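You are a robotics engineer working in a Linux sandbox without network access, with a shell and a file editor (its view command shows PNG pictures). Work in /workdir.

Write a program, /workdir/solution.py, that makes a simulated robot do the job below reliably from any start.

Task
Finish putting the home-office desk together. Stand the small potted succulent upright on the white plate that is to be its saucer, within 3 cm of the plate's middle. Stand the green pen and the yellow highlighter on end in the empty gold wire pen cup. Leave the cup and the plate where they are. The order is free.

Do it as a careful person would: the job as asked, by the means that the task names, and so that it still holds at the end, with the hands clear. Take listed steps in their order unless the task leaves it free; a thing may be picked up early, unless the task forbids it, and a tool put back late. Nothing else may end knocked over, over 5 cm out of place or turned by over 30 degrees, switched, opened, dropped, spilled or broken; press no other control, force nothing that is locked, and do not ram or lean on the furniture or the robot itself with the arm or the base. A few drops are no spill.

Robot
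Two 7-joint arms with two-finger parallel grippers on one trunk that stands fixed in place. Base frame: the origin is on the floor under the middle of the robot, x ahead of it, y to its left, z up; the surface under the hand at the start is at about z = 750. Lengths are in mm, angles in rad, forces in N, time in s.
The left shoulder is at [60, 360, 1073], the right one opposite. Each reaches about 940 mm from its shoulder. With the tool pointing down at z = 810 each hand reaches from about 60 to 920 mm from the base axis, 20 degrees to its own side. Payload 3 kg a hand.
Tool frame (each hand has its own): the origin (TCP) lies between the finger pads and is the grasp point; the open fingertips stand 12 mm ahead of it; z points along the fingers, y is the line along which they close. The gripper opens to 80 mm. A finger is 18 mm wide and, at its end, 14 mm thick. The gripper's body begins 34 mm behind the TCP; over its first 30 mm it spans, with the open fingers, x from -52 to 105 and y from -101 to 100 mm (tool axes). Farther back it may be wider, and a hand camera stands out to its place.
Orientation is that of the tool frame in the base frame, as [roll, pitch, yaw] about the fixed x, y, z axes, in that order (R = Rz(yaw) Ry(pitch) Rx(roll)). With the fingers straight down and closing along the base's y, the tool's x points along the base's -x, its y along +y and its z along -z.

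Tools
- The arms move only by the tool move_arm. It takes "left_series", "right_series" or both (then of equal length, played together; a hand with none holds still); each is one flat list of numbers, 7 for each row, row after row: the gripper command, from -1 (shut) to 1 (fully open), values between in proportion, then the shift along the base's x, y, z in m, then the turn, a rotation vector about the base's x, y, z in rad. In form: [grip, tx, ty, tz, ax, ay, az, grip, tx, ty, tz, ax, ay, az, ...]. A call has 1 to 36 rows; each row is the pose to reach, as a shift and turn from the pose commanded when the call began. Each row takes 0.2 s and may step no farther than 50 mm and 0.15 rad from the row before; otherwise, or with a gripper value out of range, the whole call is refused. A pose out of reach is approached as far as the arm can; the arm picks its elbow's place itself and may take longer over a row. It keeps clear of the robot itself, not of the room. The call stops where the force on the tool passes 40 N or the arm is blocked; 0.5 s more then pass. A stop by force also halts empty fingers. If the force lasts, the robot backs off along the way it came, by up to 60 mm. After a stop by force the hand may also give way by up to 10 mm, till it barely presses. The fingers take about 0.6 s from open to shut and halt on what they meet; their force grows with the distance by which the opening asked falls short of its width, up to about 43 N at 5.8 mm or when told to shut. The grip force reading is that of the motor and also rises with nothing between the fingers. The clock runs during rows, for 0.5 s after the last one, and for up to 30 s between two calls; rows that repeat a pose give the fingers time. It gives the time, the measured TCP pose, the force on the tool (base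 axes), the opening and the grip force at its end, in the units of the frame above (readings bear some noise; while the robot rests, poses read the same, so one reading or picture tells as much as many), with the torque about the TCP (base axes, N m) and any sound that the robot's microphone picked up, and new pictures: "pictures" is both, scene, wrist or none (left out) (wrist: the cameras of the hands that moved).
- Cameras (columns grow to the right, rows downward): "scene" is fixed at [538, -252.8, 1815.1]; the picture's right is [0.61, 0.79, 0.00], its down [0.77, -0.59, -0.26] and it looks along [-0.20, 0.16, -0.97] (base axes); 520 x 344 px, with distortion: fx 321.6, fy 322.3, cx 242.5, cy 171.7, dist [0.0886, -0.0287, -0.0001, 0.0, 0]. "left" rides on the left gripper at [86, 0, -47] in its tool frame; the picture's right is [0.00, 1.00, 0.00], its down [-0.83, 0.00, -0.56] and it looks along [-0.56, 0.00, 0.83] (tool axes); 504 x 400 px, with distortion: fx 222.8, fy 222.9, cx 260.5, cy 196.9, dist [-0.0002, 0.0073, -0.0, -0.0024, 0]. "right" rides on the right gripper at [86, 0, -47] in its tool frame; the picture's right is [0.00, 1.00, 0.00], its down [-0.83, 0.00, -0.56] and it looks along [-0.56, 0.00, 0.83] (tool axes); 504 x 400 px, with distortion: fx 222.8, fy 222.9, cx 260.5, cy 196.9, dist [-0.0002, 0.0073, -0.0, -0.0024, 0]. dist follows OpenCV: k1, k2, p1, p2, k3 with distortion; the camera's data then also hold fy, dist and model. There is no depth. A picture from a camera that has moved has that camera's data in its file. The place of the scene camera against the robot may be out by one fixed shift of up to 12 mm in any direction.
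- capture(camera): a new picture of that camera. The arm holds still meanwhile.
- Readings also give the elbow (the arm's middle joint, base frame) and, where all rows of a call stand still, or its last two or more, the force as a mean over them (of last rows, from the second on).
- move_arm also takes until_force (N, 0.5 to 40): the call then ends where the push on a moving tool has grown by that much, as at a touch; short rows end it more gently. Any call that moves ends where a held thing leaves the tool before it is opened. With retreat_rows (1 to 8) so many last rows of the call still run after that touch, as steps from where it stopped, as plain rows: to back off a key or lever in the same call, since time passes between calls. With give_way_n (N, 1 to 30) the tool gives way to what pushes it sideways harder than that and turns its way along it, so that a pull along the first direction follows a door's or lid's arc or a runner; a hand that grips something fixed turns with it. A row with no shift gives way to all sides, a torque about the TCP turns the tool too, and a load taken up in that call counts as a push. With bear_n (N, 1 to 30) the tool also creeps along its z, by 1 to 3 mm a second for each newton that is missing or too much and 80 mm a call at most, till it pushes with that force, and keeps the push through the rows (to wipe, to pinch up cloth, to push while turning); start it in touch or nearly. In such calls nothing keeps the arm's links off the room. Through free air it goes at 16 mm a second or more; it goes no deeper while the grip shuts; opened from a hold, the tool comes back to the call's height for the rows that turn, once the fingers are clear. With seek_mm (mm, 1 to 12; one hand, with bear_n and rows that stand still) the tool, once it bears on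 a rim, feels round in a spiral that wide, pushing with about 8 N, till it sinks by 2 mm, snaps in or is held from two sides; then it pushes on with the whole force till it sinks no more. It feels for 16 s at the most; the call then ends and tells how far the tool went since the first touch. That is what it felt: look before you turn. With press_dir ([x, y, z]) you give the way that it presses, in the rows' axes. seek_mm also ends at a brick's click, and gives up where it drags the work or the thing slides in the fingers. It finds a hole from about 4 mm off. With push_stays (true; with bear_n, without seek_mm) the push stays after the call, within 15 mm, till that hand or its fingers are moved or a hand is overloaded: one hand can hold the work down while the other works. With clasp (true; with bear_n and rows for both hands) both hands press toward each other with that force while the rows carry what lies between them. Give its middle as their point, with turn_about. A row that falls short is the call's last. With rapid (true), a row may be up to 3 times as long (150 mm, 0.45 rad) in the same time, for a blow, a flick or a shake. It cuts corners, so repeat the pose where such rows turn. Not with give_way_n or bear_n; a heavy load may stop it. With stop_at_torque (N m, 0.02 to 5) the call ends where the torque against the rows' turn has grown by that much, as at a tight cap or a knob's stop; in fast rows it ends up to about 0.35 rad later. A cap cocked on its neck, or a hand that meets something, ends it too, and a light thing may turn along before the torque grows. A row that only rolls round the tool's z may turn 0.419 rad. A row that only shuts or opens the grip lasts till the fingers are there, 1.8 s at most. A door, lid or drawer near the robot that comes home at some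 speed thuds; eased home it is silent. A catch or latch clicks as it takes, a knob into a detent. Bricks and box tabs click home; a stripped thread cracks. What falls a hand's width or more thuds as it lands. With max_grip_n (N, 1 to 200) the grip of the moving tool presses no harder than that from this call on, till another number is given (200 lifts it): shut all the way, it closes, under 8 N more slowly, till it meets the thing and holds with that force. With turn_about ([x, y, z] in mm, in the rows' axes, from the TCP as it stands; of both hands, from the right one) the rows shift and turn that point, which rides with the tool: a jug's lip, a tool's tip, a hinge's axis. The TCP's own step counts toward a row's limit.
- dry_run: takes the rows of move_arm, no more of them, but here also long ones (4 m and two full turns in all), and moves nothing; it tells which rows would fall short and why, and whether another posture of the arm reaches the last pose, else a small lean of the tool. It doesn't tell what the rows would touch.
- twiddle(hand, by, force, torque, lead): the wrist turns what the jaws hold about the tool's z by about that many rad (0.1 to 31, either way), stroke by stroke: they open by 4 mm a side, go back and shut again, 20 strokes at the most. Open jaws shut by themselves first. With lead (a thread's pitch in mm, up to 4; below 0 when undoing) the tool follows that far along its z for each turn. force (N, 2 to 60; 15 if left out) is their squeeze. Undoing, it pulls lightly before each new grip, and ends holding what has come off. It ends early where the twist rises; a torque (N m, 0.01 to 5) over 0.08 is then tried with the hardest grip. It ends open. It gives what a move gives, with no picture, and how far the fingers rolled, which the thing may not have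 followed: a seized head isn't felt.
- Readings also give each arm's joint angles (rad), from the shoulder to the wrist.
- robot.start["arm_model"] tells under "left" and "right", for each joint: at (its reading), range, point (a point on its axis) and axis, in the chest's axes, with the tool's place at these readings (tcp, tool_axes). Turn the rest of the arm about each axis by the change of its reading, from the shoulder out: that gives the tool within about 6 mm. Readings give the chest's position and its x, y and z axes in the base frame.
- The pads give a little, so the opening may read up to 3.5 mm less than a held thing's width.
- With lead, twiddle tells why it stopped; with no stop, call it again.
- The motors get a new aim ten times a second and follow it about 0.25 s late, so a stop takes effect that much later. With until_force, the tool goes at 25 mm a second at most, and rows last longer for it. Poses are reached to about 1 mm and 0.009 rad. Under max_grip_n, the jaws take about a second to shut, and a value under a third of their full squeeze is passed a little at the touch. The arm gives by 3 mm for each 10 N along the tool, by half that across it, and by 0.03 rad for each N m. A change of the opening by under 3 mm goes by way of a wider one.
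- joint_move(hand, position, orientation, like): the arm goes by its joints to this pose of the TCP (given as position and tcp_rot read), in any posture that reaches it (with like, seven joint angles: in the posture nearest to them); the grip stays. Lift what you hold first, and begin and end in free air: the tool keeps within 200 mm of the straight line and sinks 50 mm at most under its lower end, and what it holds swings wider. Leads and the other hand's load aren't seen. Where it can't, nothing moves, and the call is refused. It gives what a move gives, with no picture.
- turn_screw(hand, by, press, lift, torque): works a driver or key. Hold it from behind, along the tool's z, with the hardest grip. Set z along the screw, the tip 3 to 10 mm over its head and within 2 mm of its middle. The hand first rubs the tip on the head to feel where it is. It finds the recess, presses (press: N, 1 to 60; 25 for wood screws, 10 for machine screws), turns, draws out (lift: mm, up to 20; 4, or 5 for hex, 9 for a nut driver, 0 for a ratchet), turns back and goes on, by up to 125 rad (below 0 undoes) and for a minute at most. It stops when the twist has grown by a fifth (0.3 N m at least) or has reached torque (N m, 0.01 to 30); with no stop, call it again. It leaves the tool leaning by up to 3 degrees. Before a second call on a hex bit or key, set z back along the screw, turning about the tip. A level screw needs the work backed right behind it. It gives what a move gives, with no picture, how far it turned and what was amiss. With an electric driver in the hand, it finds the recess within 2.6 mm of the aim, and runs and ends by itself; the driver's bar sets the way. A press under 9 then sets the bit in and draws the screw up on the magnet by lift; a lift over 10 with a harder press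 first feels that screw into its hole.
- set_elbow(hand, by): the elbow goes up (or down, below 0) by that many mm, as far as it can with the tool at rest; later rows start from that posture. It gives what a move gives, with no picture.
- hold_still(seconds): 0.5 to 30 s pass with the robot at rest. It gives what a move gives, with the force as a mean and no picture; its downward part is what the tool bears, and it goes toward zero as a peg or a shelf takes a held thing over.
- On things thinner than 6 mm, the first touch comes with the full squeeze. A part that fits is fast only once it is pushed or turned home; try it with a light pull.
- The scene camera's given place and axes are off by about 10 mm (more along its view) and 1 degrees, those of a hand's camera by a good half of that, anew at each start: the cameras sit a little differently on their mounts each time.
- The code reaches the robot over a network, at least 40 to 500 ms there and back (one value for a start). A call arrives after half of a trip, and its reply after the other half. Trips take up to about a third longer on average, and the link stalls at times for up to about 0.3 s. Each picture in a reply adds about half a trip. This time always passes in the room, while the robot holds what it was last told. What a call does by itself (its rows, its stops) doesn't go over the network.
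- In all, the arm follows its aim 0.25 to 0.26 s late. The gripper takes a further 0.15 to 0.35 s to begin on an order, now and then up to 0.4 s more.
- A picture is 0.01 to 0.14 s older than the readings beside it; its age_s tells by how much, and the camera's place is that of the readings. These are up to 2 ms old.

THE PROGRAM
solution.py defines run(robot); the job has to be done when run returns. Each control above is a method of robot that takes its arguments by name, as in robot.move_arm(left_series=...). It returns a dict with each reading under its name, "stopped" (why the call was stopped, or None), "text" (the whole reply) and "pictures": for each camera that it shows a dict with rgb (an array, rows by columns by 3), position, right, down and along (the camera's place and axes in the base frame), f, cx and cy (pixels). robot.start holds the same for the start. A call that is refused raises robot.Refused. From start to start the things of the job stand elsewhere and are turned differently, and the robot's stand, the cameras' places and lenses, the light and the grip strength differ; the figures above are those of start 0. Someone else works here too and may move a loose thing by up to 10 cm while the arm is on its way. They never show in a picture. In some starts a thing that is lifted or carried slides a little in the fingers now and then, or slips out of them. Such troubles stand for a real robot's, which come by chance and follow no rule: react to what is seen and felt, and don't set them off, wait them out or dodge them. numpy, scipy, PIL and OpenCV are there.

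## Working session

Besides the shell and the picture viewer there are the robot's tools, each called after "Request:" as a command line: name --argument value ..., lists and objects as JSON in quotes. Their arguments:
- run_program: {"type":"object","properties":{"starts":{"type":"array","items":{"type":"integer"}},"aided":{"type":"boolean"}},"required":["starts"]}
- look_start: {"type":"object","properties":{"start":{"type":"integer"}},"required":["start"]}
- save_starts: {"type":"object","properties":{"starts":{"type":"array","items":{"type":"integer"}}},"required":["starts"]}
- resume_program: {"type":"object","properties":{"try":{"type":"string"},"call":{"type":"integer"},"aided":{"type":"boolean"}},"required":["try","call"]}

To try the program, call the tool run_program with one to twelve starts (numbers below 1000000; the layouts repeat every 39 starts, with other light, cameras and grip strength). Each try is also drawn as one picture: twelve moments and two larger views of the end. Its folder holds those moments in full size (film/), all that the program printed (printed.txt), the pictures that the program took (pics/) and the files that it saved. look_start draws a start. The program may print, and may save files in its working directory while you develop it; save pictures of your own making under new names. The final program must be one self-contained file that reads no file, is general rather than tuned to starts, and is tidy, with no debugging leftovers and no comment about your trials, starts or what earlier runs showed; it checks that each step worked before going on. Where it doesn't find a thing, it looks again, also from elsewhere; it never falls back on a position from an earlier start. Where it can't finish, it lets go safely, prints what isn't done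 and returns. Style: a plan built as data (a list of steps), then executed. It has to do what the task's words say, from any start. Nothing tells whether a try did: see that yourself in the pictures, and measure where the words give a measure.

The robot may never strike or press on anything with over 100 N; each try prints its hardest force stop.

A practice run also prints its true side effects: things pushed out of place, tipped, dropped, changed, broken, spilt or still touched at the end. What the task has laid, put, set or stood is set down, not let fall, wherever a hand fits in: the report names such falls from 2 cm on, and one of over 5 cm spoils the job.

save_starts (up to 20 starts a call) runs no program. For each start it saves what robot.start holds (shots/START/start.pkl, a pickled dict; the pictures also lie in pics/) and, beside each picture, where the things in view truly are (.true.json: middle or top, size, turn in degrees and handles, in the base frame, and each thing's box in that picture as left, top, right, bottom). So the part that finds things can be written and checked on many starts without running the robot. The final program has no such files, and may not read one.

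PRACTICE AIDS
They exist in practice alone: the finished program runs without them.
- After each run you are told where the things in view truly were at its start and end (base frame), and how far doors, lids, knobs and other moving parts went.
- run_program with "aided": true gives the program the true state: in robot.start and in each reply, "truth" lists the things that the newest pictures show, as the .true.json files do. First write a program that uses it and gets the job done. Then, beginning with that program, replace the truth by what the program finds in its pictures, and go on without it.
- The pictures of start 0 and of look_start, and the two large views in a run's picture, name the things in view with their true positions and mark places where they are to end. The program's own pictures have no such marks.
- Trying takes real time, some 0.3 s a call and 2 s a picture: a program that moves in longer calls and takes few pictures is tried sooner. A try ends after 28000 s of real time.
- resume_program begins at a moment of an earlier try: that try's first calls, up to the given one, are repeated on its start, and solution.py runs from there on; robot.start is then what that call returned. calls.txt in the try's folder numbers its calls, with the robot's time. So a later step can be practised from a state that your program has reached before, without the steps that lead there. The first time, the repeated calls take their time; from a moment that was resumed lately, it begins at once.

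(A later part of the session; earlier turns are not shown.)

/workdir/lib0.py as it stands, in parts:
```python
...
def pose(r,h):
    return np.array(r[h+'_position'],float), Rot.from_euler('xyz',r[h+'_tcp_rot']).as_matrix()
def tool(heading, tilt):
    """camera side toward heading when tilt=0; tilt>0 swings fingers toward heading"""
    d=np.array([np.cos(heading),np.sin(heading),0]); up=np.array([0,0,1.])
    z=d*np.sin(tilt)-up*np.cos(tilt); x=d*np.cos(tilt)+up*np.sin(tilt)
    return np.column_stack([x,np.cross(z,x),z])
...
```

View /tmp/m.png

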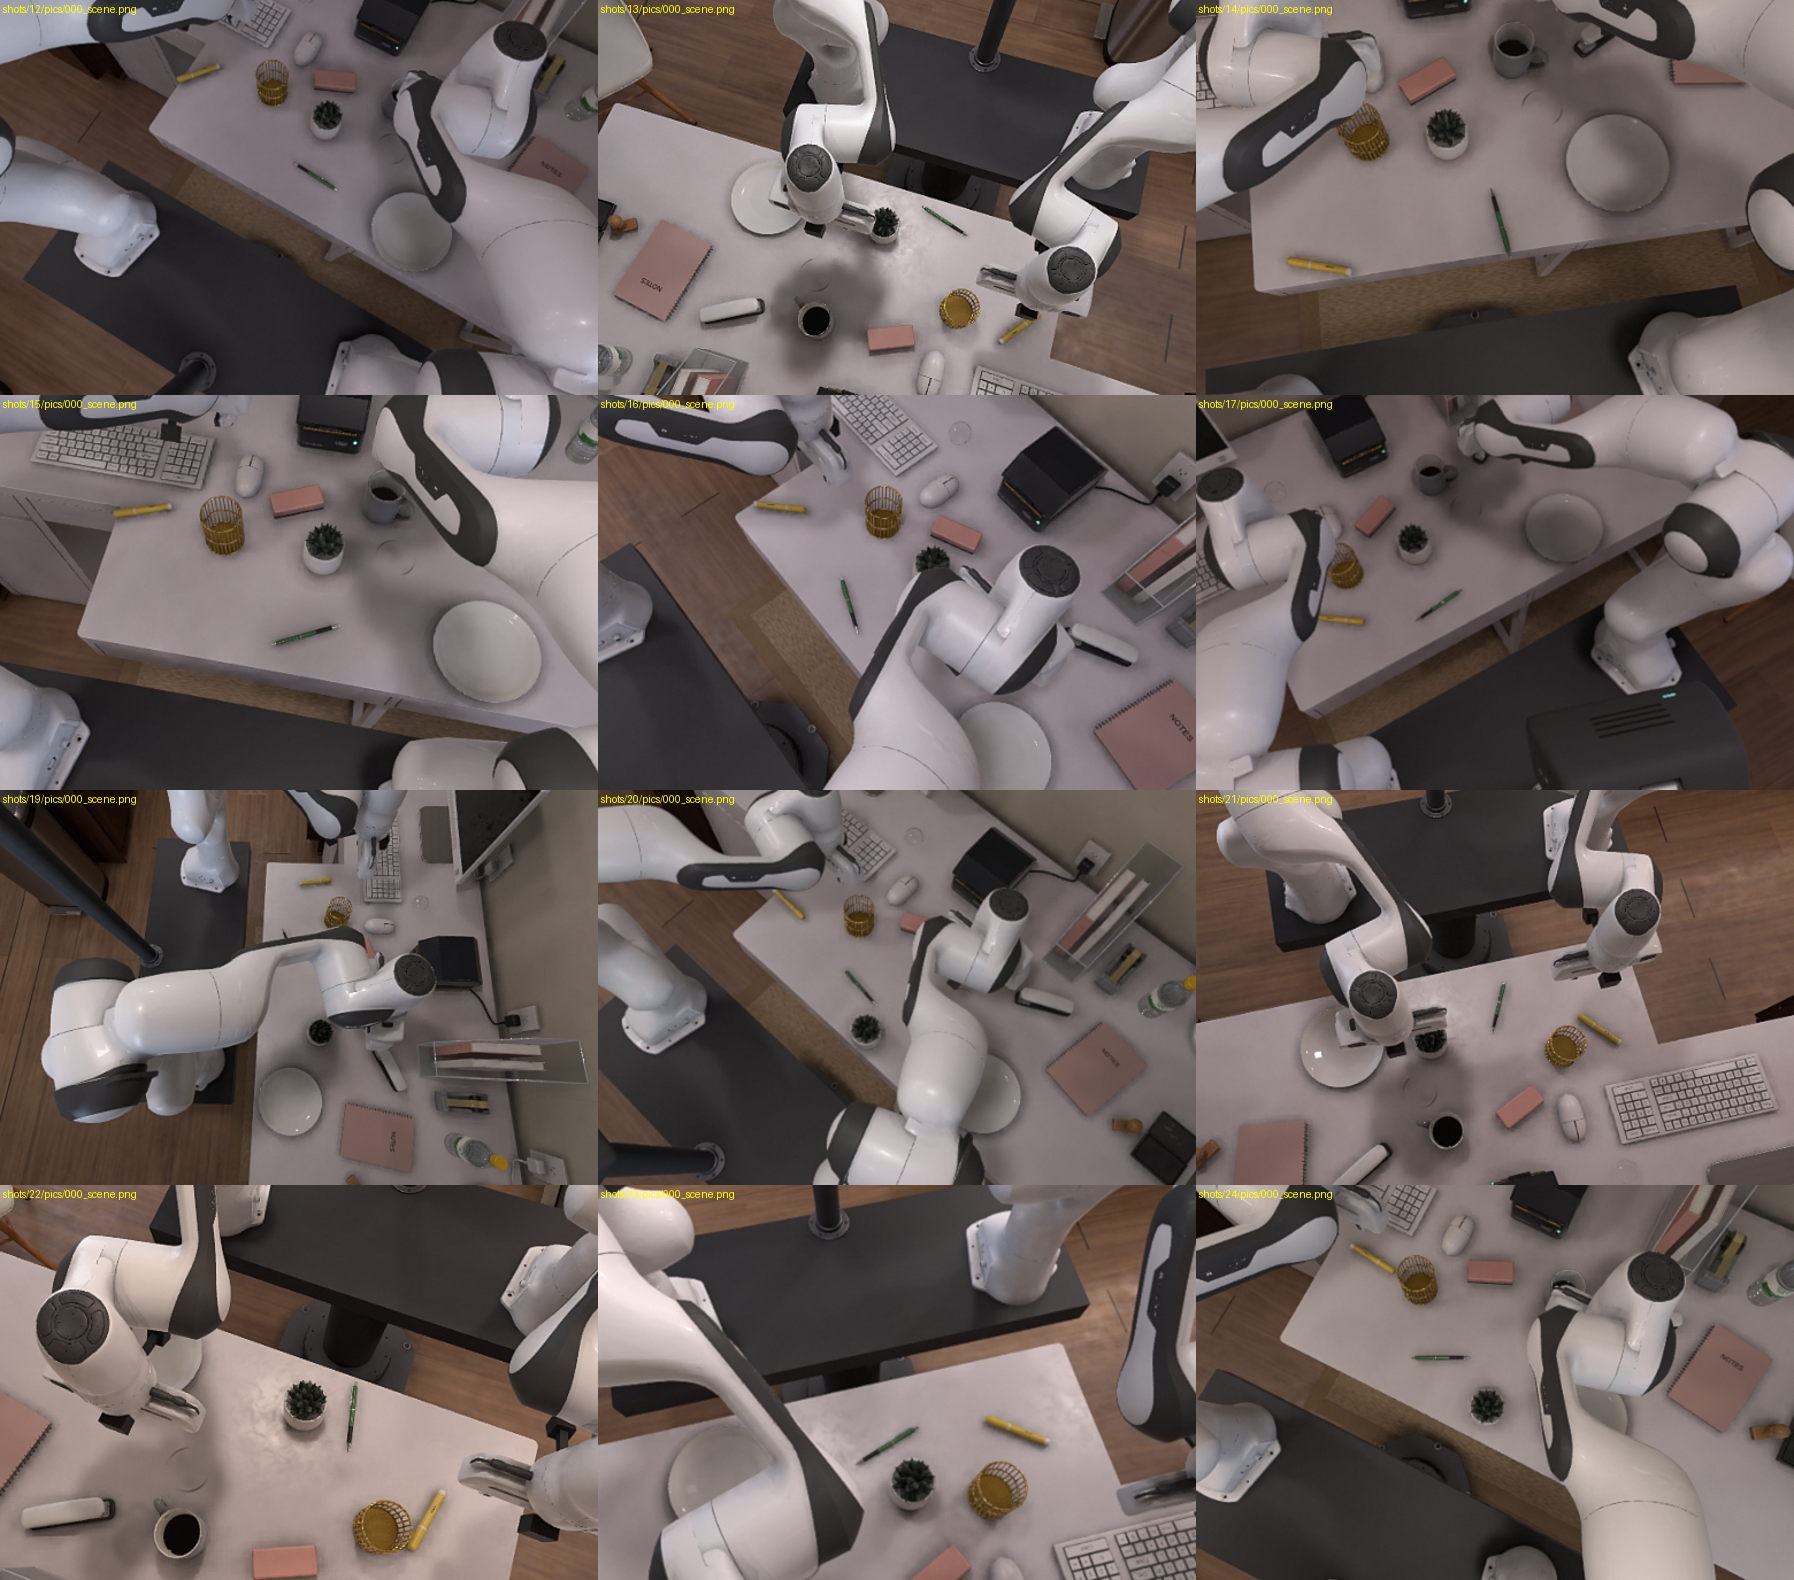

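```bash
cd /workdir; cat lib0.py kin0.py > solution.py; cat >> solution.py <<'E'
def run(robot):
    st=dict(robot.start); log=[]
    cur={h:np.r_[st[h+'_position'],np.pi,0] for h in ['left','right']}
    T={}
    def mv(tag,g=1,pic=True,**tg):
        n=1
        for h,t in tg.items():
            d=np.array(t)-cur[h]; n=max(n,int(np.ceil(np.linalg.norm(d[:3])/35)),int(np.ceil(np.hypot(*d[3:])/0.12)))
        a={}
        for h,t in tg.items():
            p0,R0=pose(st,h); rows=[]
            for i in list(range(1,n+1))+[n,n]:
                w=cur[h]+(np.array(t)-cur[h])*i/n
                rows+=[g,*((w[:3]-p0)/1000),*Rot.from_matrix(tool(*w[3:])@R0.T).as_rotvec()]
            a[h+'_series']=[float(v) for v in rows]; cur[h]=np.array(t,float)
        r=robot.move_arm(**a,pictures='wrist' if pic else 'none'); st.update(r)
        if r['stopped']: print(tag,r['stopped'])
        if pic:
            for t in r['truth']:
                if 'centre' in t and 'size' in t: T[t['name']]=t
            for h in tg: log.append(dict(tag=tag,hand=h,pic=r['pictures'][h],pose=pose(st,h),width=st[h+'_width'],q=st[h+'_joint angles']))
    P=np.pi
    mv('survey',left=[520,220,1080,P,.45],right=[520,-250,1080,P,.45])
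    mv('half',g=0,left=[520,220,1080,P,.45],right=[520,-250,1080,P,.45])
    mv('v1',left=[500,220,1000,P+1.1,.3],right=[500,-250,1000,P+1.1,.3])
    mv('v2',left=[500,220,1000,P-1.1,.3],right=[500,-250,1000,P-1.1,.3])
    mv('v3',left=[440,220,1020,P,-.15],right=[440,-250,1020,P,-.15])
    mv('v4',left=[560,220,980,P,.75],right=[540,-250,1000,P,.75])
    mv('park',pic=False,left=[400,600,1080,P,0],right=[520,-250,1050,P,0])
    s=T['potted succulent']['centre']; pl=T['side plate']['centre']; c=T['pen cup']['centre']
    mv('pot_hi',right=[s[0]+30,s[1],960,P,0])
    mv('pot',right=[s[0],s[1],895,P,0])
    mv('x',pic=False,right=[s[0],s[1],960,P,0])
    mv('plate',right=[pl[0],pl[1],940,P,0])
    mv('x',pic=False,right=[400,-600,1080,P,0],left=[520,300,1050,P,0])
    for n,L in [('highlighter',122),('pen',142)]:
        t=T[n]; y=np.radians(t['yaw']); az=np.arctan2(t['centre'][1]-360,t['centre'][0]-60)
        hd=min([y+k*P for k in range(-3,4)],key=lambda a:abs(a-(P+az-0.0)+np.sign(1)*0.0) if True else 0)
        g=np.array(t['centre'][:2])+(L/2-15)*np.array([np.cos(hd),np.sin(hd)])
        g[0]=max(g[0],400)
        mv('x',pic=False,left=[*g,1000,hd,0])
        mv(n,left=[*g,885,hd,-.1])
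        mv('x',pic=False,left=[*g,1000,hd,0])
        mv('x',pic=False,left=[520,300,1050,P,0])
    mv('x',pic=False,left=[c[0],c[1]+15,1030,P*1.5,0.3])
    mv('cup',g=-.6,left=[c[0],c[1]+15,1010,P*1.5,1.2])
    mv('cup_lo',g=-.6,left=[c[0],c[1]+15,900,P*1.5,1.2])
    pickle.dump(dict(log=log,truth=T,start={k:v for k,v in robot.start.items() if k!='pictures'}),open('data.pkl','wb'))
E
```

```text
(no output)
```

Request:
run_program --starts '[0,1,2,3,4,5,6,7,8,13,15,22]' --aided true

```text
start 0: the program ran to its end; ended at 63 s after 23 calls; force stops 0; side effects: none; picture: runs/006_start0/film.png
truly, at the start (base frame, mm): potted succulent middle [481.0, 102.0, 810.0], turned -175.0 degrees; side plate middle [405.0, -418.0, 760.0], turned 102.0 degrees; pen middle [310.0, -20.0, 755.0], turned 105.0 degrees; pen cup top [550.0, 210.0, 753.0], turned -90.0 degrees; highlighter middle [369.0, 261.0, 758.0], turned -108.0 degrees; pen cup middle [550.0, 210.0, 801.0], turned -90.0 degrees; mug middle [670.0, -120.0, 797.0], turned -120.0 degrees; mouse middle [710.0, 190.0, 766.0], turned -90.0 degrees; number pad plus key middle [695.0, 312.0, 761.0], slid to -0.0 (shut 0.0, open 2.0); number pad clear key middle [674.0, 341.0, 761.0], slid to -0.0 (shut 0.0, open 2.0); number pad dot key middle [695.0, 331.0, 761.0], slid to -0.0 (shut 0.0, open 2.0); number pad dash key middle [715.0, 312.0, 761.0], slid to -0.0 (shut 0.0, open 2.0); left mouse button middle [740.0, 203.0, 767.0], slid to -0.0 (shut 0.0, open 1.0); stapler arm middle [716.0, -311.0, 791.0], turned to -0.0 degrees (shut 0.0, open 9.0); number pad three key middle [715.0, 331.0, 761.0], slid to -0.0 (shut 0.0, open 2.0); right mouse button middle [740.0, 176.0,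 767.0], slid to -0.0 (shut 0.0, open 1.0)
truly, at the end (base frame, mm): potted succulent middle [481.0, 102.0, 810.0], turned -175.0 degrees; side plate middle [405.0, -418.0, 760.0], turned 102.0 degrees; pen middle [310.0, -20.0, 755.0], turned 105.0 degrees; pen cup top [550.0, 210.0, 753.0], turned -90.0 degrees; highlighter middle [369.0, 261.0, 758.0], turned -108.0 degrees; pen cup middle [550.0, 210.0, 801.0], turned -90.0 degrees; mouse middle [710.0, 190.0, 766.0], turned -90.0 degrees; number pad plus key middle [695.0, 312.0, 761.0], slid to -0.0 (shut 0.0, open 2.0); number pad clear key middle [674.0, 341.0, 761.0], slid to -0.0 (shut 0.0, open 2.0); number pad dot key middle [695.0, 331.0, 761.0], slid to -0.0 (shut 0.0, open 2.0); whiteboard eraser middle [660.0, 75.0, 764.0], turned -66.0 degrees; mouse wheel middle [740.0, 190.0, 772.0], turned to 0.1 degrees (shut 0.0, open 90.0); left mouse button middle [740.0, 203.0, 767.0], slid to -0.0 (shut 0.0, open 1.0); number pad dash key middle [715.0, 312.0, 761.0], slid to -0.0 (shut 0.0, open 2.0); right mouse button middle [740.0, 176.0, 767.0], slid to -0.0 (shut 0.0, open 1.0); number pad three key middle [715.0, 331.0, 761.0], slid to -0.0 (shut 0.0, open 2.0)
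truly, parts that move: number pad plus key slides from 0 (shut) to 2 (open) mm: -0 at the start, -0 to -0 on the way, -0 at the end; number pad clear key slides from 0 (shut) to 2 (open) mm: -0 at the start, -0 to -0 on the way, -0 at the end; number pad dot key slides from 0 (shut) to 2 (open) mm: -0 at the start, -0 to -0 on the way, -0 at the end; number pad dash key slides from 0 (shut) to 2 (open) mm: -0 at the start, -0 to -0 on the way, -0 at the end; left mouse button slides from 0 (shut) to 1 (open) mm: -0 at the start, -0 to -0 on the way, -0 at the end; stapler arm turns from 0 (shut) to 9 (open) degrees: -0 at the start, -0 to -0 on the way, -0 at the end; number pad three key slides from 0 (shut) to 2 (open) mm: -0 at the start, -0 to -0 on the way, -0 at the end; right mouse button slides from 0 (shut) to 1 (open) mm: -0 at the start, -0 to -0 on the way, -0 at the end

start 1: the program ran to its end; ended at 63 s after 23 calls; force stops 0; side effects: none; picture: runs/006_start1/film.png
truly, at the start (base frame, mm): potted succulent middle [505.0, -43.0, 810.0], turned 78.0 degrees; side plate middle [412.0, -367.0, 760.0], turned -66.0 degrees; pen middle [441.0, 30.0, 755.0], turned -4.0 degrees; pen cup top [550.0, 110.0, 753.0], turned -90.0 degrees; highlighter middle [558.0, 278.0, 758.0], turned 52.0 degrees; mug middle [670.0, -220.0, 797.0], turned -120.0 degrees; pen cup middle [550.0, 110.0, 801.0], turned -90.0 degrees; number pad clear key middle [674.0, 241.0, 761.0], slid to -0.0 (shut 0.0, open 2.0); right arrow key middle [674.0, 306.0, 761.0], slid to -0.0 (shut 0.0, open 2.0); stapler arm middle [716.0, -411.0, 791.0], turned to -0.0 degrees (shut 0.0, open 9.0); down arrow key middle [674.0, 326.0, 761.0], slid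 to -0.0 (shut 0.0, open 2.0); up arrow key middle [674.0, 345.0, 761.0], slid to -0.0 (shut 0.0, open 2.0); number pad zero key middle [695.0, 260.0, 761.0], slid to -0.0 (shut 0.0, open 2.0); number pad dot key middle [695.0, 231.0, 761.0], slid to -0.0 (shut 0.0, open 2.0); right shift key middle [695.0, 309.0, 761.0], slid to -0.0 (shut 0.0, open 2.0); left arrow key middle [674.0, 365.0, 761.0], slid to -0.0 (shut 0.0, open 2.0)
truly, at the end (base frame, mm): potted succulent middle [505.0, -43.0, 810.0], turned 78.0 degrees; side plate middle [412.0, -367.0, 760.0], turned -66.0 degrees; pen middle [441.0, 30.0, 755.0], turned -4.0 degrees; pen cup top [550.0, 110.0, 753.0], turned -90.0 degrees; pen cup middle [550.0, 110.0, 801.0], turned -90.0 degrees; mouse middle [710.0, 90.0, 766.0], turned -90.0 degrees; whiteboard eraser middle [660.0, -25.0, 764.0], turned -66.0 degrees; mouse wheel middle [740.0, 90.0, 772.0], turned to 0.1 degrees (shut 0.0, open 90.0); left mouse button middle [740.0, 103.0, 767.0], slid to -0.0 (shut 0.0, open 1.0); right mouse button middle [740.0, 76.0, 767.0], slid to -0.0 (shut 0.0, open 1.0); middle desk drawer middle [450.0, 24.0, 654.0], slid to 0.0 (shut 0.0, open 320.0); number pad end key middle [777.0, 221.0, 761.0], slid to -0.0 (shut 0.0, open 2.0); number pad home key middle [777.0, 260.0, 761.0], slid to -0.0 (shut 0.0, open 2.0); del key middle [736.0, 316.0, 761.0], slid to -0.0 (shut 0.0, open 2.0); back key middle [756.0, 321.0, 761.0], slid to -0.0 (shut 0.0, open 2.0); p key middle [736.0, 345.0, 761.0], slid to -0.0 (shut 0.0, open 2.0)
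truly, parts that move: number pad clear key slides from 0 (shut) to 2 (open) mm: -0 at the start, -0 to -0 on the way, -0 at the end; right arrow key slides from 0 (shut) to 2 (open) mm: -0 at the start, -0 to -0 on the way, -0 at the end; stapler arm turns from 0 (shut) to 9 (open) degrees: -0 at the start, -0 to -0 on the way, -0 at the end; down arrow key slides from 0 (shut) to 2 (open) mm: -0 at the start, -0 to -0 on the way, -0 at the end; up arrow key slides from 0 (shut) to 2 (open) mm: -0 at the start, -0 to -0 on the way, -0 at the end; number pad zero key slides from 0 (shut) to 2 (open) mm: -0 at the start, -0 to -0 on the way, -0 at the end; number pad dot key slides from 0 (shut) to 2 (open) mm: -0 at the start, -0 to -0 on the way, -0 at the end; right shift key slides from 0 (shut) to 2 (open) mm: -0 at the start, -0 to -0 on the way, -0 at the end

start 2: the program ran to its end; ended at 67 s after 23 calls; force stops 0; side effects: none; picture: runs/006_start2/film.png
truly, at the start (base frame, mm): potted succulent middle [493.0, -9.0, 810.0], turned 168.0 degrees; side plate middle [361.0, -175.0, 760.0], turned -179.0 degrees; pen middle [350.0, 30.0, 755.0], turned 101.0 degrees; pen cup top [500.0, 210.0, 753.0], turned -90.0 degrees; highlighter middle [445.0, 334.0, 758.0], turned -98.0 degrees; pen cup middle [500.0, 210.0, 801.0], turned -90.0 degrees; mug middle [620.0, -120.0, 797.0], turned -120.0 degrees; number pad clear key middle [624.0, 341.0, 761.0], slid to -0.0 (shut 0.0, open 2.0); right arrow key middle [624.0, 406.0, 761.0], slid to -0.0 (shut 0.0, open 2.0); number pad dot key middle [645.0, 331.0, 761.0], slid to -0.0 (shut 0.0, open 2.0); number pad plus key middle [645.0, 312.0, 761.0], slid to -0.0 (shut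 0.0, open 2.0); number pad zero key middle [645.0, 360.0, 761.0], slid to -0.0 (shut 0.0, open 2.0); down arrow key middle [624.0, 426.0, 761.0], slid to -0.0 (shut 0.0, open 2.0); stapler arm middle [666.0, -311.0, 791.0], turned to -0.0 degrees (shut 0.0, open 9.0); right shift key middle [645.0, 409.0, 761.0], slid to -0.0 (shut 0.0, open 2.0); up arrow key middle [624.0, 445.0, 761.0], slid to -0.0 (shut 0.0, open 2.0)
truly, at the end (base frame, mm): potted succulent middle [493.0, -9.0, 810.0], turned 168.0 degrees; side plate middle [361.0, -175.0, 760.0], turned -179.0 degrees; pen middle [350.0, 30.0, 755.0], turned 101.0 degrees; pen cup top [500.0, 210.0, 753.0], turned -90.0 degrees; highlighter middle [445.0, 334.0, 758.0], turned -98.0 degrees; pen cup middle [500.0, 210.0, 801.0], turned -90.0 degrees; mouse middle [660.0, 190.0, 766.0], turned -90.0 degrees; whiteboard eraser middle [610.0, 75.0, 764.0], turned -66.0 degrees; mouse wheel middle [690.0, 190.0, 772.0], turned to 0.1 degrees (shut 0.0, open 90.0); left mouse button middle [690.0, 203.0, 767.0], slid to -0.0 (shut 0.0, open 1.0); right mouse button middle [690.0, 177.0, 767.0], slid to -0.0 (shut 0.0, open 1.0); number pad end key middle [727.0, 321.0, 761.0], slid to -0.0 (shut 0.0, open 2.0); middle desk drawer middle [400.0, 124.0, 654.0], slid to 0.0 (shut 0.0, open 320.0); del key middle [686.0, 416.0, 761.0], slid to -0.0 (shut 0.0, open 2.0); back key middle [706.0, 421.0, 761.0], slid to -0.0 (shut 0.0, open 2.0); p key middle [686.0, 445.0, 761.0], slid to -0.0 (shut 0.0, open 2.0)
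truly, parts that move: number pad clear key slides from 0 (shut) to 2 (open) mm: -0 at the start, -0 to -0 on the way, -0 at the end; right arrow key slides from 0 (shut) to 2 (open) mm: -0 at the start, -0 to -0 on the way, -0 at the end; number pad dot key slides from 0 (shut) to 2 (open) mm: -0 at the start, -0 to -0 on the way, -0 at the end; number pad plus key slides from 0 (shut) to 2 (open) mm: -0 at the start, -0 to -0 on the way, -0 at the end; number pad zero key slides from 0 (shut) to 2 (open) mm: -0 at the start, -0 to -0 on the way, -0 at the end; down arrow key slides from 0 (shut) to 2 (open) mm: -0 at the start, -0 to -0 on the way, -0 at the end; stapler arm turns from 0 (shut) to 9 (open) degrees: -0 at the start, -0 to -0 on the way, -0 at the end; right shift key slides from 0 (shut) to 2 (open) mm: -0 at the start, -0 to -0 on the way, -0 at the end

start 3: the program ran to its end; ended at 65 s after 23 calls; force stops 0; side effects: none; picture: runs/006_start3/film.png
truly, at the start (base frame, mm): potted succulent middle [530.0, 19.0, 810.0], turned -90.0 degrees; side plate middle [441.0, -280.0, 760.0], turned -13.0 degrees; pen middle [451.0, 39.0, 755.0], turned 96.0 degrees; pen cup top [600.0, 210.0, 753.0], turned -90.0 degrees; highlighter middle [423.0, 369.0, 758.0], turned 47.0 degrees; mug middle [720.0, -120.0, 797.0], turned -120.0 degrees; pen cup middle [600.0, 210.0, 801.0], turned -90.0 degrees; stapler arm middle [766.0, -311.0, 791.0], turned to -0.0 degrees (shut 0.0, open 9.0); stapler middle [765.0, -310.0, 766.0], turned -62.0 degrees; number pad clear key middle [724.0, 341.0, 761.0], slid to -0.0 (shut 0.0, open 2.0); whiteboard eraser middle [710.0, 75.0, 764.0], turned -66.0 degrees; right arrow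 key middle [724.0, 406.0, 761.0], slid to -0.0 (shut 0.0, open 2.0); down arrow key middle [724.0, 426.0, 761.0], slid to -0.0 (shut 0.0, open 2.0); number pad dot key middle [745.0, 331.0, 761.0], slid to -0.0 (shut 0.0, open 2.0); number pad plus key middle [745.0, 312.0, 761.0], slid to -0.0 (shut 0.0, open 2.0); number pad zero key middle [745.0, 360.0, 761.0], slid to -0.0 (shut 0.0, open 2.0)
truly, at the end (base frame, mm): potted succulent middle [505.0, -64.0, 810.0], turned -91.0 degrees; side plate middle [441.0, -280.0, 760.0], turned -13.0 degrees; pen middle [451.0, 39.0, 755.0], turned 96.0 degrees; pen cup top [600.0, 210.0, 753.0], turned -90.0 degrees; highlighter middle [423.0, 369.0, 758.0], turned 47.0 degrees; pen cup middle [600.0, 210.0, 801.0], turned -90.0 degrees; mouse middle [760.0, 190.0, 766.0], turned -90.0 degrees; number pad plus key middle [745.0, 312.0, 761.0], slid to -0.0 (shut 0.0, open 2.0); number pad clear key middle [724.0, 341.0, 761.0], slid to -0.0 (shut 0.0, open 2.0); number pad dot key middle [745.0, 331.0, 761.0], slid to -0.0 (shut 0.0, open 2.0); whiteboard eraser middle [710.0, 75.0, 764.0], turned -66.0 degrees; mouse wheel middle [790.0, 190.0, 772.0], turned to 0.1 degrees (shut 0.0, open 90.0); left mouse button middle [790.0, 203.0, 767.0], slid to -0.0 (shut 0.0, open 1.0); number pad dash key middle [765.0, 312.0, 761.0], slid to -0.0 (shut 0.0, open 2.0); right mouse button middle [790.0, 176.0, 767.0], slid to -0.0 (shut 0.0, open 1.0); number pad three key middle [765.0, 331.0, 761.0], slid to -0.0 (shut 0.0, open 2.0)
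truly, parts that move: stapler arm turns from 0 (shut) to 9 (open) degrees: -0 at the start, -0 to -0 on the way, -0 at the end; number pad clear key slides from 0 (shut) to 2 (open) mm: -0 at the start, -0 to -0 on the way, -0 at the end; right arrow key slides from 0 (shut) to 2 (open) mm: -0 at the start, -0 to -0 on the way, -0 at the end; down arrow key slides from 0 (shut) to 2 (open) mm: -0 at the start, -0 to -0 on the way, -0 at the end; number pad dot key slides from 0 (shut) to 2 (open) mm: -0 at the start, -0 to -0 on the way, -0 at the end; number pad plus key slides from 0 (shut) to 2 (open) mm: -0 at the start, -0 to -0 on the way, -0 at the end; number pad zero key slides from 0 (shut) to 2 (open) mm: -0 at the start, -0 to -0 on the way, -0 at the end; number pad dash key slides from 0 (shut) to 2 (open) mm: -0 at the start, -0 to -0 on the way, -0 at the end

start 4: the program ran to its end; ended at 64 s after 23 calls; force stops 0; side effects: none; picture: runs/006_start4/film.png
truly, at the start (base frame, mm): potted succulent middle [529.0, -27.0, 810.0], turned -58.0 degrees; side plate middle [382.0, -259.0, 760.0], turned -58.0 degrees; pen middle [424.0, 11.0, 755.0], turned -108.0 degrees; pen cup top [550.0, 160.0, 753.0], turned -90.0 degrees; highlighter middle [440.0, 259.0, 758.0], turned -108.0 degrees; number pad clear key middle [674.0, 291.0, 761.0], slid to -0.0 (shut 0.0, open 2.0); right arrow key middle [674.0, 356.0, 761.0], slid to -0.0 (shut 0.0, open 2.0); number pad zero key middle [695.0, 310.0, 761.0], slid to -0.0 (shut 0.0, open 2.0); down arrow key middle [674.0, 376.0, 761.0], slid to -0.0 (shut 0.0, open 2.0); number pad dot key middle [695.0, 281.0, 761.0], slid to -0.0 (shut 0.0, open 2.0); right shift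 key middle [695.0, 359.0, 761.0], slid to -0.0 (shut 0.0, open 2.0); number pad plus key middle [695.0, 262.0, 761.0], slid to -0.0 (shut 0.0, open 2.0); up arrow key middle [674.0, 395.0, 761.0], slid to -0.0 (shut 0.0, open 2.0); number pad one key middle [715.0, 320.0, 761.0], slid to -0.0 (shut 0.0, open 2.0); number pad two key middle [715.0, 301.0, 761.0], slid to -0.0 (shut 0.0, open 2.0); pen cup middle [550.0, 160.0, 801.0], turned -90.0 degrees
truly, at the end (base frame, mm): potted succulent middle [529.0, -27.0, 810.0], turned -58.0 degrees; side plate middle [382.0, -259.0, 760.0], turned -58.0 degrees; pen middle [424.0, 11.0, 755.0], turned -108.0 degrees; pen cup top [550.0, 160.0, 753.0], turned -90.0 degrees; highlighter middle [440.0, 259.0, 758.0], turned -108.0 degrees; pen cup middle [550.0, 160.0, 801.0], turned -90.0 degrees; mouse middle [710.0, 140.0, 766.0], turned -90.0 degrees; whiteboard eraser middle [660.0, 25.0, 764.0], turned -66.0 degrees; mouse wheel middle [740.0, 140.0, 772.0], turned to 0.1 degrees (shut 0.0, open 90.0); left mouse button middle [740.0, 153.0, 767.0], slid to -0.0 (shut 0.0, open 1.0); right mouse button middle [740.0, 126.0, 767.0], slid to -0.0 (shut 0.0, open 1.0); number pad slash key middle [756.0, 262.0, 761.0], slid to -0.0 (shut 0.0, open 2.0); number pad nine key middle [756.0, 281.0, 761.0], slid to -0.0 (shut 0.0, open 2.0); right shift key middle [695.0, 359.0, 761.0], slid to -0.0 (shut 0.0, open 2.0); number pad eight key middle [756.0, 301.0, 761.0], slid to -0.0 (shut 0.0, open 2.0); number pad end key middle [777.0, 271.0, 761.0], slid to -0.0 (shut 0.0, open 2.0)
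truly, parts that move: number pad clear key slides from 0 (shut) to 2 (open) mm: -0 at the start, -0 to -0 on the way, -0 at the end; right arrow key slides from 0 (shut) to 2 (open) mm: -0 at the start, -0 to -0 on the way, -0 at the end; number pad zero key slides from 0 (shut) to 2 (open) mm: -0 at the start, -0 to -0 on the way, -0 at the end; down arrow key slides from 0 (shut) to 2 (open) mm: -0 at the start, -0 to -0 on the way, -0 at the end; number pad dot key slides from 0 (shut) to 2 (open) mm: -0 at the start, -0 to -0 on the way, -0 at the end; right shift key slides from 0 (shut) to 2 (open) mm: -0 at the start, -0 to -0 on the way, -0 at the end; number pad plus key slides from 0 (shut) to 2 (open) mm: -0 at the start, -0 to -0 on the way, -0 at the end; up arrow key slides from 0 (shut) to 2 (open) mm: -0 at the start, -0 to -0 on the way, -0 at the end

start 5: the program ran to its end; ended at 69 s after 23 calls; force stops 0; side effects: none; picture: runs/006_start5/film.png
truly, at the start (base frame, mm): potted succulent middle [571.0, -40.0, 810.0], turned -80.0 degrees; side plate middle [476.0, -375.0, 760.0], turned -106.0 degrees; pen middle [413.0, -86.0, 755.0], turned 162.0 degrees; pen cup top [600.0, 110.0, 753.0], turned -90.0 degrees; highlighter middle [530.0, 317.0, 758.0], turned 177.0 degrees; pen cup middle [600.0, 110.0, 801.0], turned -90.0 degrees; mug middle [720.0, -220.0, 797.0], turned -120.0 degrees; number pad clear key middle [724.0, 241.0, 761.0], slid to -0.0 (shut 0.0, open 2.0); right arrow key middle [724.0, 306.0, 761.0], slid to -0.0 (shut 0.0, open 2.0); down arrow key middle [724.0, 326.0, 761.0], slid to -0.0 (shut 0.0, open 2.0); number pad zero key middle [745.0, 260.0, 761.0], slid to -0.0 (shut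 0.0, open 2.0); number pad dot key middle [745.0, 231.0, 761.0], slid to -0.0 (shut 0.0, open 2.0); number pad plus key middle [745.0, 212.0, 761.0], slid to -0.0 (shut 0.0, open 2.0); up arrow key middle [724.0, 345.0, 761.0], slid to -0.0 (shut 0.0, open 2.0); right shift key middle [745.0, 309.0, 761.0], slid to -0.0 (shut 0.0, open 2.0); slash key middle [745.0, 331.0, 761.0], slid to -0.0 (shut 0.0, open 2.0)
truly, at the end (base frame, mm): potted succulent middle [571.0, -40.0, 810.0], turned -80.0 degrees; side plate middle [476.0, -375.0, 760.0], turned -106.0 degrees; pen middle [413.0, -86.0, 755.0], turned 162.0 degrees; pen cup top [600.0, 110.0, 753.0], turned -90.0 degrees; highlighter middle [530.0, 317.0, 758.0], turned 177.0 degrees; pen cup middle [600.0, 110.0, 801.0], turned -90.0 degrees; mouse middle [760.0, 90.0, 766.0], turned -90.0 degrees; number pad clear key middle [724.0, 241.0, 761.0], slid to -0.0 (shut 0.0, open 2.0); number pad dot key middle [745.0, 231.0, 761.0], slid to -0.0 (shut 0.0, open 2.0); whiteboard eraser middle [710.0, -25.0, 764.0], turned -66.0 degrees; mouse wheel middle [790.0, 90.0, 772.0], turned to 0.1 degrees (shut 0.0, open 90.0); left mouse button middle [790.0, 103.0, 767.0], slid to -0.0 (shut 0.0, open 1.0); right mouse button middle [790.0, 76.0, 767.0], slid to -0.0 (shut 0.0, open 1.0); number pad zero key middle [745.0, 260.0, 761.0], slid to -0.0 (shut 0.0, open 2.0); number pad star key middle [786.0, 212.0, 761.0], slid to -0.0 (shut 0.0, open 2.0); number pad six key middle [786.0, 231.0, 761.0], slid to -0.0 (shut 0.0, open 2.0)
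truly, parts that move: number pad clear key slides from 0 (shut) to 2 (open) mm: -0 at the start, -0 to -0 on the way, -0 at the end; right arrow key slides from 0 (shut) to 2 (open) mm: -0 at the start, -0 to -0 on the way, -0 at the end; down arrow key slides from 0 (shut) to 2 (open) mm: -0 at the start, -0 to -0 on the way, -0 at the end; number pad zero key slides from 0 (shut) to 2 (open) mm: -0 at the start, -0 to -0 on the way, -0 at the end; number pad dot key slides from 0 (shut) to 2 (open) mm: -0 at the start, -0 to -0 on the way, -0 at the end; number pad plus key slides from 0 (shut) to 2 (open) mm: -0 at the start, -0 to -0 on the way, -0 at the end; up arrow key slides from 0 (shut) to 2 (open) mm: -0 at the start, -0 to -0 on the way, -0 at the end; right shift key slides from 0 (shut) to 2 (open) mm: -0 at the start, -0 to -0 on the way, -0 at the end

start 6: the program ran to its end; ended at 57 s after 23 calls; force stops 0; side effects: none; picture: runs/006_start6/film.png
truly, at the start (base frame, mm): potted succulent middle [481.0, -96.0, 810.0], turned -16.0 degrees; side plate middle [474.0, -370.0, 760.0], turned 93.0 degrees; pen middle [493.0, 52.0, 755.0], turned -140.0 degrees; pen cup top [600.0, 160.0, 753.0], turned -90.0 degrees; highlighter middle [492.0, 243.0, 758.0], turned -48.0 degrees; pen cup middle [600.0, 160.0, 801.0], turned -90.0 degrees; mug middle [720.0, -170.0, 797.0], turned -120.0 degrees; number pad clear key middle [724.0, 291.0, 761.0], slid to -0.0 (shut 0.0, open 2.0); number pad plus key middle [745.0, 262.0, 761.0], slid to -0.0 (shut 0.0, open 2.0); mouse middle [760.0, 140.0, 766.0], turned -90.0 degrees; number pad dot key middle [745.0, 281.0, 761.0], slid to -0.0 (shut 0.0, open 2.0); number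 pad dash key middle [765.0, 262.0, 761.0], slid to -0.0 (shut 0.0, open 2.0); number pad zero key middle [745.0, 310.0, 761.0], slid to -0.0 (shut 0.0, open 2.0); number pad three key middle [765.0, 281.0, 761.0], slid to -0.0 (shut 0.0, open 2.0); left mouse button middle [790.0, 153.0, 767.0], slid to -0.0 (shut 0.0, open 1.0); number pad two key middle [765.0, 301.0, 761.0], slid to -0.0 (shut 0.0, open 2.0)
truly, at the end (base frame, mm): potted succulent middle [481.0, -96.0, 810.0], turned -16.0 degrees; side plate middle [474.0, -370.0, 760.0], turned 93.0 degrees; pen middle [493.0, 52.0, 755.0], turned -140.0 degrees; pen cup top [600.0, 160.0, 753.0], turned -90.0 degrees; highlighter middle [492.0, 243.0, 758.0], turned -48.0 degrees; pen cup middle [600.0, 160.0, 801.0], turned -90.0 degrees; mouse middle [760.0, 140.0, 766.0], turned -90.0 degrees; number pad plus key middle [745.0, 262.0, 761.0], slid to -0.0 (shut 0.0, open 2.0); number pad clear key middle [724.0, 291.0, 761.0], slid to -0.0 (shut 0.0, open 2.0); number pad dot key middle [745.0, 281.0, 761.0], slid to -0.0 (shut 0.0, open 2.0); whiteboard eraser middle [710.0, 25.0, 764.0], turned -66.0 degrees; mouse wheel middle [790.0, 140.0, 772.0], turned to 0.1 degrees (shut 0.0, open 90.0); number pad dash key middle [765.0, 262.0, 761.0], slid to -0.0 (shut 0.0, open 2.0); left mouse button middle [790.0, 153.0, 767.0], slid to -0.0 (shut 0.0, open 1.0); right mouse button middle [790.0, 126.0, 767.0], slid to -0.0 (shut 0.0, open 1.0); number pad three key middle [765.0, 281.0, 761.0], slid to -0.0 (shut 0.0, open 2.0)
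truly, parts that move: number pad clear key slides from 0 (shut) to 2 (open) mm: -0 at the start, -0 to -0 on the way, -0 at the end; number pad plus key slides from 0 (shut) to 2 (open) mm: -0 at the start, -0 to -0 on the way, -0 at the end; number pad dot key slides from 0 (shut) to 2 (open) mm: -0 at the start, -0 to -0 on the way, -0 at the end; number pad dash key slides from 0 (shut) to 2 (open) mm: -0 at the start, -0 to -0 on the way, -0 at the end; number pad zero key slides from 0 (shut) to 2 (open) mm: -0 at the start, -0 to -0 on the way, -0 at the end; number pad three key slides from 0 (shut) to 2 (open) mm: -0 at the start, -0 to -0 on the way, -0 at the end; left mouse button slides from 0 (shut) to 1 (open) mm: -0 at the start, -0 to -0 on the way, -0 at the end; number pad two key slides from 0 (shut) to 2 (open) mm: -0 at the start, -0 to -0 on the way, -0 at the end

start 7: the program ran to its end; ended at 61 s after 23 calls; force stops 0; side effects: none; picture: runs/006_start7/film.png
truly, at the start (base frame, mm): potted succulent middle [503.0, -175.0, 810.0], turned -133.0 degrees; side plate middle [457.0, -495.0, 760.0], turned 158.0 degrees; pen middle [391.0, -22.0, 755.0], turned -57.0 degrees; pen cup top [600.0, 110.0, 753.0], turned -90.0 degrees; highlighter middle [512.0, 46.0, 758.0], turned -78.0 degrees; pen cup middle [600.0, 110.0, 801.0], turned -90.0 degrees; mug middle [720.0, -220.0, 797.0], turned -120.0 degrees; whiteboard eraser middle [710.0, -25.0, 764.0], turned -66.0 degrees; stapler arm middle [766.0, -411.0, 791.0], turned to -0.0 degrees (shut 0.0, open 9.0); mouse middle [760.0, 90.0, 766.0], turned -90.0 degrees
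truly, at the end (base frame, mm): potted succulent middle [503.0, -175.0, 810.0], turned -133.0 degrees; side plate middle [457.0, -495.0, 760.0], turned 158.0 degrees; pen middle [391.0, -22.0, 755.0], turned -57.0 degrees; pen cup top [600.0, 110.0, 753.0], turned -90.0 degrees; highlighter middle [512.0, 46.0, 758.0], turned -78.0 degrees; pen cup middle [600.0, 110.0, 801.0], turned -90.0 degrees; mouse middle [760.0, 90.0, 766.0], turned -90.0 degrees; number pad plus key middle [744.0, 212.0, 761.0], slid to -0.0 (shut 0.0, open 2.0); number pad clear key middle [724.0, 241.0, 761.0], slid to -0.0 (shut 0.0, open 2.0); number pad dot key middle [744.0, 231.0, 761.0], slid to -0.0 (shut 0.0, open 2.0); whiteboard eraser middle [710.0, -25.0, 764.0], turned -66.0 degrees; mouse wheel middle [790.0, 90.0, 772.0], turned to 0.1 degrees (shut 0.0, open 90.0); left mouse button middle [790.0, 103.0, 767.0], slid to -0.0 (shut 0.0, open 1.0); number pad dash key middle [765.0, 212.0, 761.0], slid to -0.0 (shut 0.0, open 2.0); right mouse button middle [790.0, 77.0, 767.0], slid to -0.0 (shut 0.0, open 1.0); number pad three key middle [765.0, 231.0, 761.0], slid to -0.0 (shut 0.0, open 2.0)
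truly, parts that move: stapler arm turns from 0 (shut) to 9 (open) degrees: -0 at the start, -0 to -0 on the way, -0 at the end; number pad clear key slides from 0 (shut) to 2 (open) mm: -0 at the start, -0 to -0 on the way, -0 at the end; right arrow key slides from 0 (shut) to 2 (open) mm: -0 at the start, -0 to -0 on the way, -0 at the end; number pad plus key slides from 0 (shut) to 2 (open) mm: -0 at the start, -0 to -0 on the way, -0 at the end; number pad dot key slides from 0 (shut) to 2 (open) mm: -0 at the start, -0 to -0 on the way, -0 at the end; number pad zero key slides from 0 (shut) to 2 (open) mm: -0 at the start, -0 to -0 on the way, -0 at the end; down arrow key slides from 0 (shut) to 2 (open) mm: -0 at the start, -0 to -0 on the way, -0 at the end; up arrow key slides from 0 (shut) to 2 (open) mm: -0 at the start, -0 to -0 on the way, -0 at the end

start 8: the program ran to its end; ended at 61 s after 23 calls; force stops 0; side effects: none; picture: runs/006_start8/film.png
truly, at the start (base frame, mm): potted succulent middle [434.0, -160.0, 810.0], turned 104.0 degrees; side plate middle [381.0, -384.0, 760.0], turned -173.0 degrees; pen middle [340.0, 3.0, 755.0], turned 53.0 degrees; pen cup top [500.0, 160.0, 753.0], turned -90.0 degrees; highlighter middle [453.0, 266.0, 758.0], turned -12.0 degrees; mug middle [620.0, -170.0, 797.0], turned -120.0 degrees; left mouse button middle [690.0, 153.0, 767.0], slid to -0.0 (shut 0.0, open 1.0); mouse middle [660.0, 140.0, 766.0], turned -90.0 degrees; stapler arm middle [666.0, -361.0, 791.0], turned to -0.0 degrees (shut 0.0, open 9.0); right mouse button middle [690.0, 127.0, 767.0], slid to -0.0 (shut 0.0, open 1.0); pen cup middle [500.0, 160.0, 801.0], turned -90.0 degrees; number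 pad plus key middle [644.0, 262.0, 761.0], slid to -0.0 (shut 0.0, open 2.0); number pad dash key middle [665.0, 262.0, 761.0], slid to -0.0 (shut 0.0, open 2.0); number pad star key middle [685.0, 262.0, 761.0], slid to -0.0 (shut 0.0, open 2.0); number pad dot key middle [644.0, 281.0, 761.0], slid to -0.0 (shut 0.0, open 2.0); number pad three key middle [665.0, 281.0, 761.0], slid to -0.0 (shut 0.0, open 2.0)
truly, at the end (base frame, mm): potted succulent middle [489.0, -161.0, 810.0], turned 104.0 degrees; side plate middle [381.0, -384.0, 760.0], turned -173.0 degrees; pen middle [340.0, 3.0, 755.0], turned 53.0 degrees; pen cup top [500.0, 160.0, 753.0], turned -90.0 degrees; highlighter middle [453.0, 266.0, 758.0], turned -12.0 degrees; pen cup middle [500.0, 160.0, 801.0], turned -90.0 degrees; mouse middle [660.0, 140.0, 766.0], turned -90.0 degrees; whiteboard eraser middle [610.0, 25.0, 764.0], turned -66.0 degrees; mouse wheel middle [690.0, 140.0, 772.0], turned to 0.1 degrees (shut 0.0, open 90.0); left mouse button middle [690.0, 153.0, 767.0], slid to -0.0 (shut 0.0, open 1.0); right mouse button middle [690.0, 127.0, 767.0], slid to -0.0 (shut 0.0, open 1.0); number pad end key middle [726.0, 271.0, 761.0], slid to -0.0 (shut 0.0, open 2.0); middle desk drawer middle [400.0, 75.0, 654.0], slid to 0.0 (shut 0.0, open 320.0); number pad home key middle [726.0, 310.0, 761.0], slid to -0.0 (shut 0.0, open 2.0); del key middle [685.0, 366.0, 761.0], slid to -0.0 (shut 0.0, open 2.0); back key middle [706.0, 371.0, 761.0], slid to -0.0 (shut 0.0, open 2.0)
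truly, parts that move: left mouse button slides from 0 (shut) to 1 (open) mm: -0 at the start, -0 to -0 on the way, -0 at the end; stapler arm turns from 0 (shut) to 9 (open) degrees: -0 at the start, -0 to -0 on the way, -0 at the end; right mouse button slides from 0 (shut) to 1 (open) mm: -0 at the start, -0 to -0 on the way, -0 at the end; number pad plus key slides from 0 (shut) to 2 (open) mm: -0 at the start, -0 to -0 on the way, -0 at the end; number pad dash key slides from 0 (shut) to 2 (open) mm: -0 at the start, -0 to -0 on the way, -0 at the end; number pad star key slides from 0 (shut) to 2 (open) mm: -0 at the start, -0 to -0 on the way, -0 at the end; number pad dot key slides from 0 (shut) to 2 (open) mm: -0 at the start, -0 to -0 on the way, -0 at the end; number pad three key slides from 0 (shut) to 2 (open) mm: -0 at the start, -0 to -0 on the way, -0 at the end

start 13: the program ran to its end; ended at 67 s after 23 calls; force stops 0; side effects: none; picture: runs/006_start13/film.png
truly, at the start (base frame, mm): potted succulent middle [408.0, -122.0, 810.0], turned -64.0 degrees; side plate middle [418.0, -428.0, 760.0], turned -15.0 degrees; pen middle [339.0, 23.0, 755.0], turned 73.0 degrees; pen cup top [550.0, 110.0, 753.0], turned -90.0 degrees; highlighter middle [541.0, 265.0, 758.0], turned 142.0 degrees; pen cup middle [550.0, 110.0, 801.0], turned -90.0 degrees; number pad clear key middle [674.0, 241.0, 761.0], slid to -0.0 (shut 0.0, open 2.0); number pad plus key middle [695.0, 212.0, 761.0], slid to -0.0 (shut 0.0, open 2.0); number pad dot key middle [695.0, 231.0, 761.0], slid to -0.0 (shut 0.0, open 2.0); number pad zero key middle [695.0, 260.0, 761.0], slid to -0.0 (shut 0.0, open 2.0); right arrow key middle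 [674.0, 306.0, 761.0], slid to -0.0 (shut 0.0, open 2.0); number pad dash key middle [715.0, 212.0, 761.0], slid to -0.0 (shut 0.0, open 2.0); number pad three key middle [715.0, 231.0, 761.0], slid to -0.0 (shut 0.0, open 2.0); down arrow key middle [674.0, 326.0, 761.0], slid to -0.0 (shut 0.0, open 2.0); number pad two key middle [715.0, 251.0, 761.0], slid to -0.0 (shut 0.0, open 2.0); mug middle [670.0, -220.0, 797.0], turned -120.0 degrees
truly, at the end (base frame, mm): potted succulent middle [371.0, -184.0, 810.0], turned -61.0 degrees; side plate middle [418.0, -428.0, 760.0], turned -15.0 degrees; pen middle [339.0, 23.0, 755.0], turned 73.0 degrees; pen cup top [550.0, 110.0, 753.0], turned -90.0 degrees; pen cup middle [550.0, 110.0, 801.0], turned -90.0 degrees; mouse middle [710.0, 90.0, 766.0], turned -90.0 degrees; number pad plus key middle [695.0, 212.0, 761.0], slid to -0.0 (shut 0.0, open 2.0); number pad clear key middle [674.0, 241.0, 761.0], slid to -0.0 (shut 0.0, open 2.0); number pad dot key middle [695.0, 231.0, 761.0], slid to -0.0 (shut 0.0, open 2.0); whiteboard eraser middle [660.0, -25.0, 764.0], turned -66.0 degrees; mouse wheel middle [740.0, 90.0, 772.0], turned to 0.1 degrees (shut 0.0, open 90.0); left mouse button middle [740.0, 103.0, 767.0], slid to -0.0 (shut 0.0, open 1.0); number pad dash key middle [715.0, 212.0, 761.0], slid to -0.0 (shut 0.0, open 2.0); right mouse button middle [740.0, 76.0, 767.0], slid to -0.0 (shut 0.0, open 1.0); number pad three key middle [715.0, 231.0, 761.0], slid to -0.0 (shut 0.0, open 2.0); number pad zero key middle [695.0, 260.0, 761.0], slid to -0.0 (shut 0.0, open 2.0)
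truly, parts that move: number pad clear key slides from 0 (shut) to 2 (open) mm: -0 at the start, -0 to -0 on the way, -0 at the end; number pad plus key slides from 0 (shut) to 2 (open) mm: -0 at the start, -0 to -0 on the way, -0 at the end; number pad dot key slides from 0 (shut) to 2 (open) mm: -0 at the start, -0 to -0 on the way, -0 at the end; number pad zero key slides from 0 (shut) to 2 (open) mm: -0 at the start, -0 to -0 on the way, -0 at the end; right arrow key slides from 0 (shut) to 2 (open) mm: -0 at the start, -0 to -0 on the way, -0 at the end; number pad dash key slides from 0 (shut) to 2 (open) mm: -0 at the start, -0 to -0 on the way, -0 at the end; number pad three key slides from 0 (shut) to 2 (open) mm: -0 at the start, -0 to -0 on the way, -0 at the end; down arrow key slides from 0 (shut) to 2 (open) mm: -0 at the start, -0 to -0 on the way, -0 at the end

start 15: the program ran to its end; ended at 63 s after 23 calls; force stops 0; side effects: none; picture: runs/006_start15/film.png
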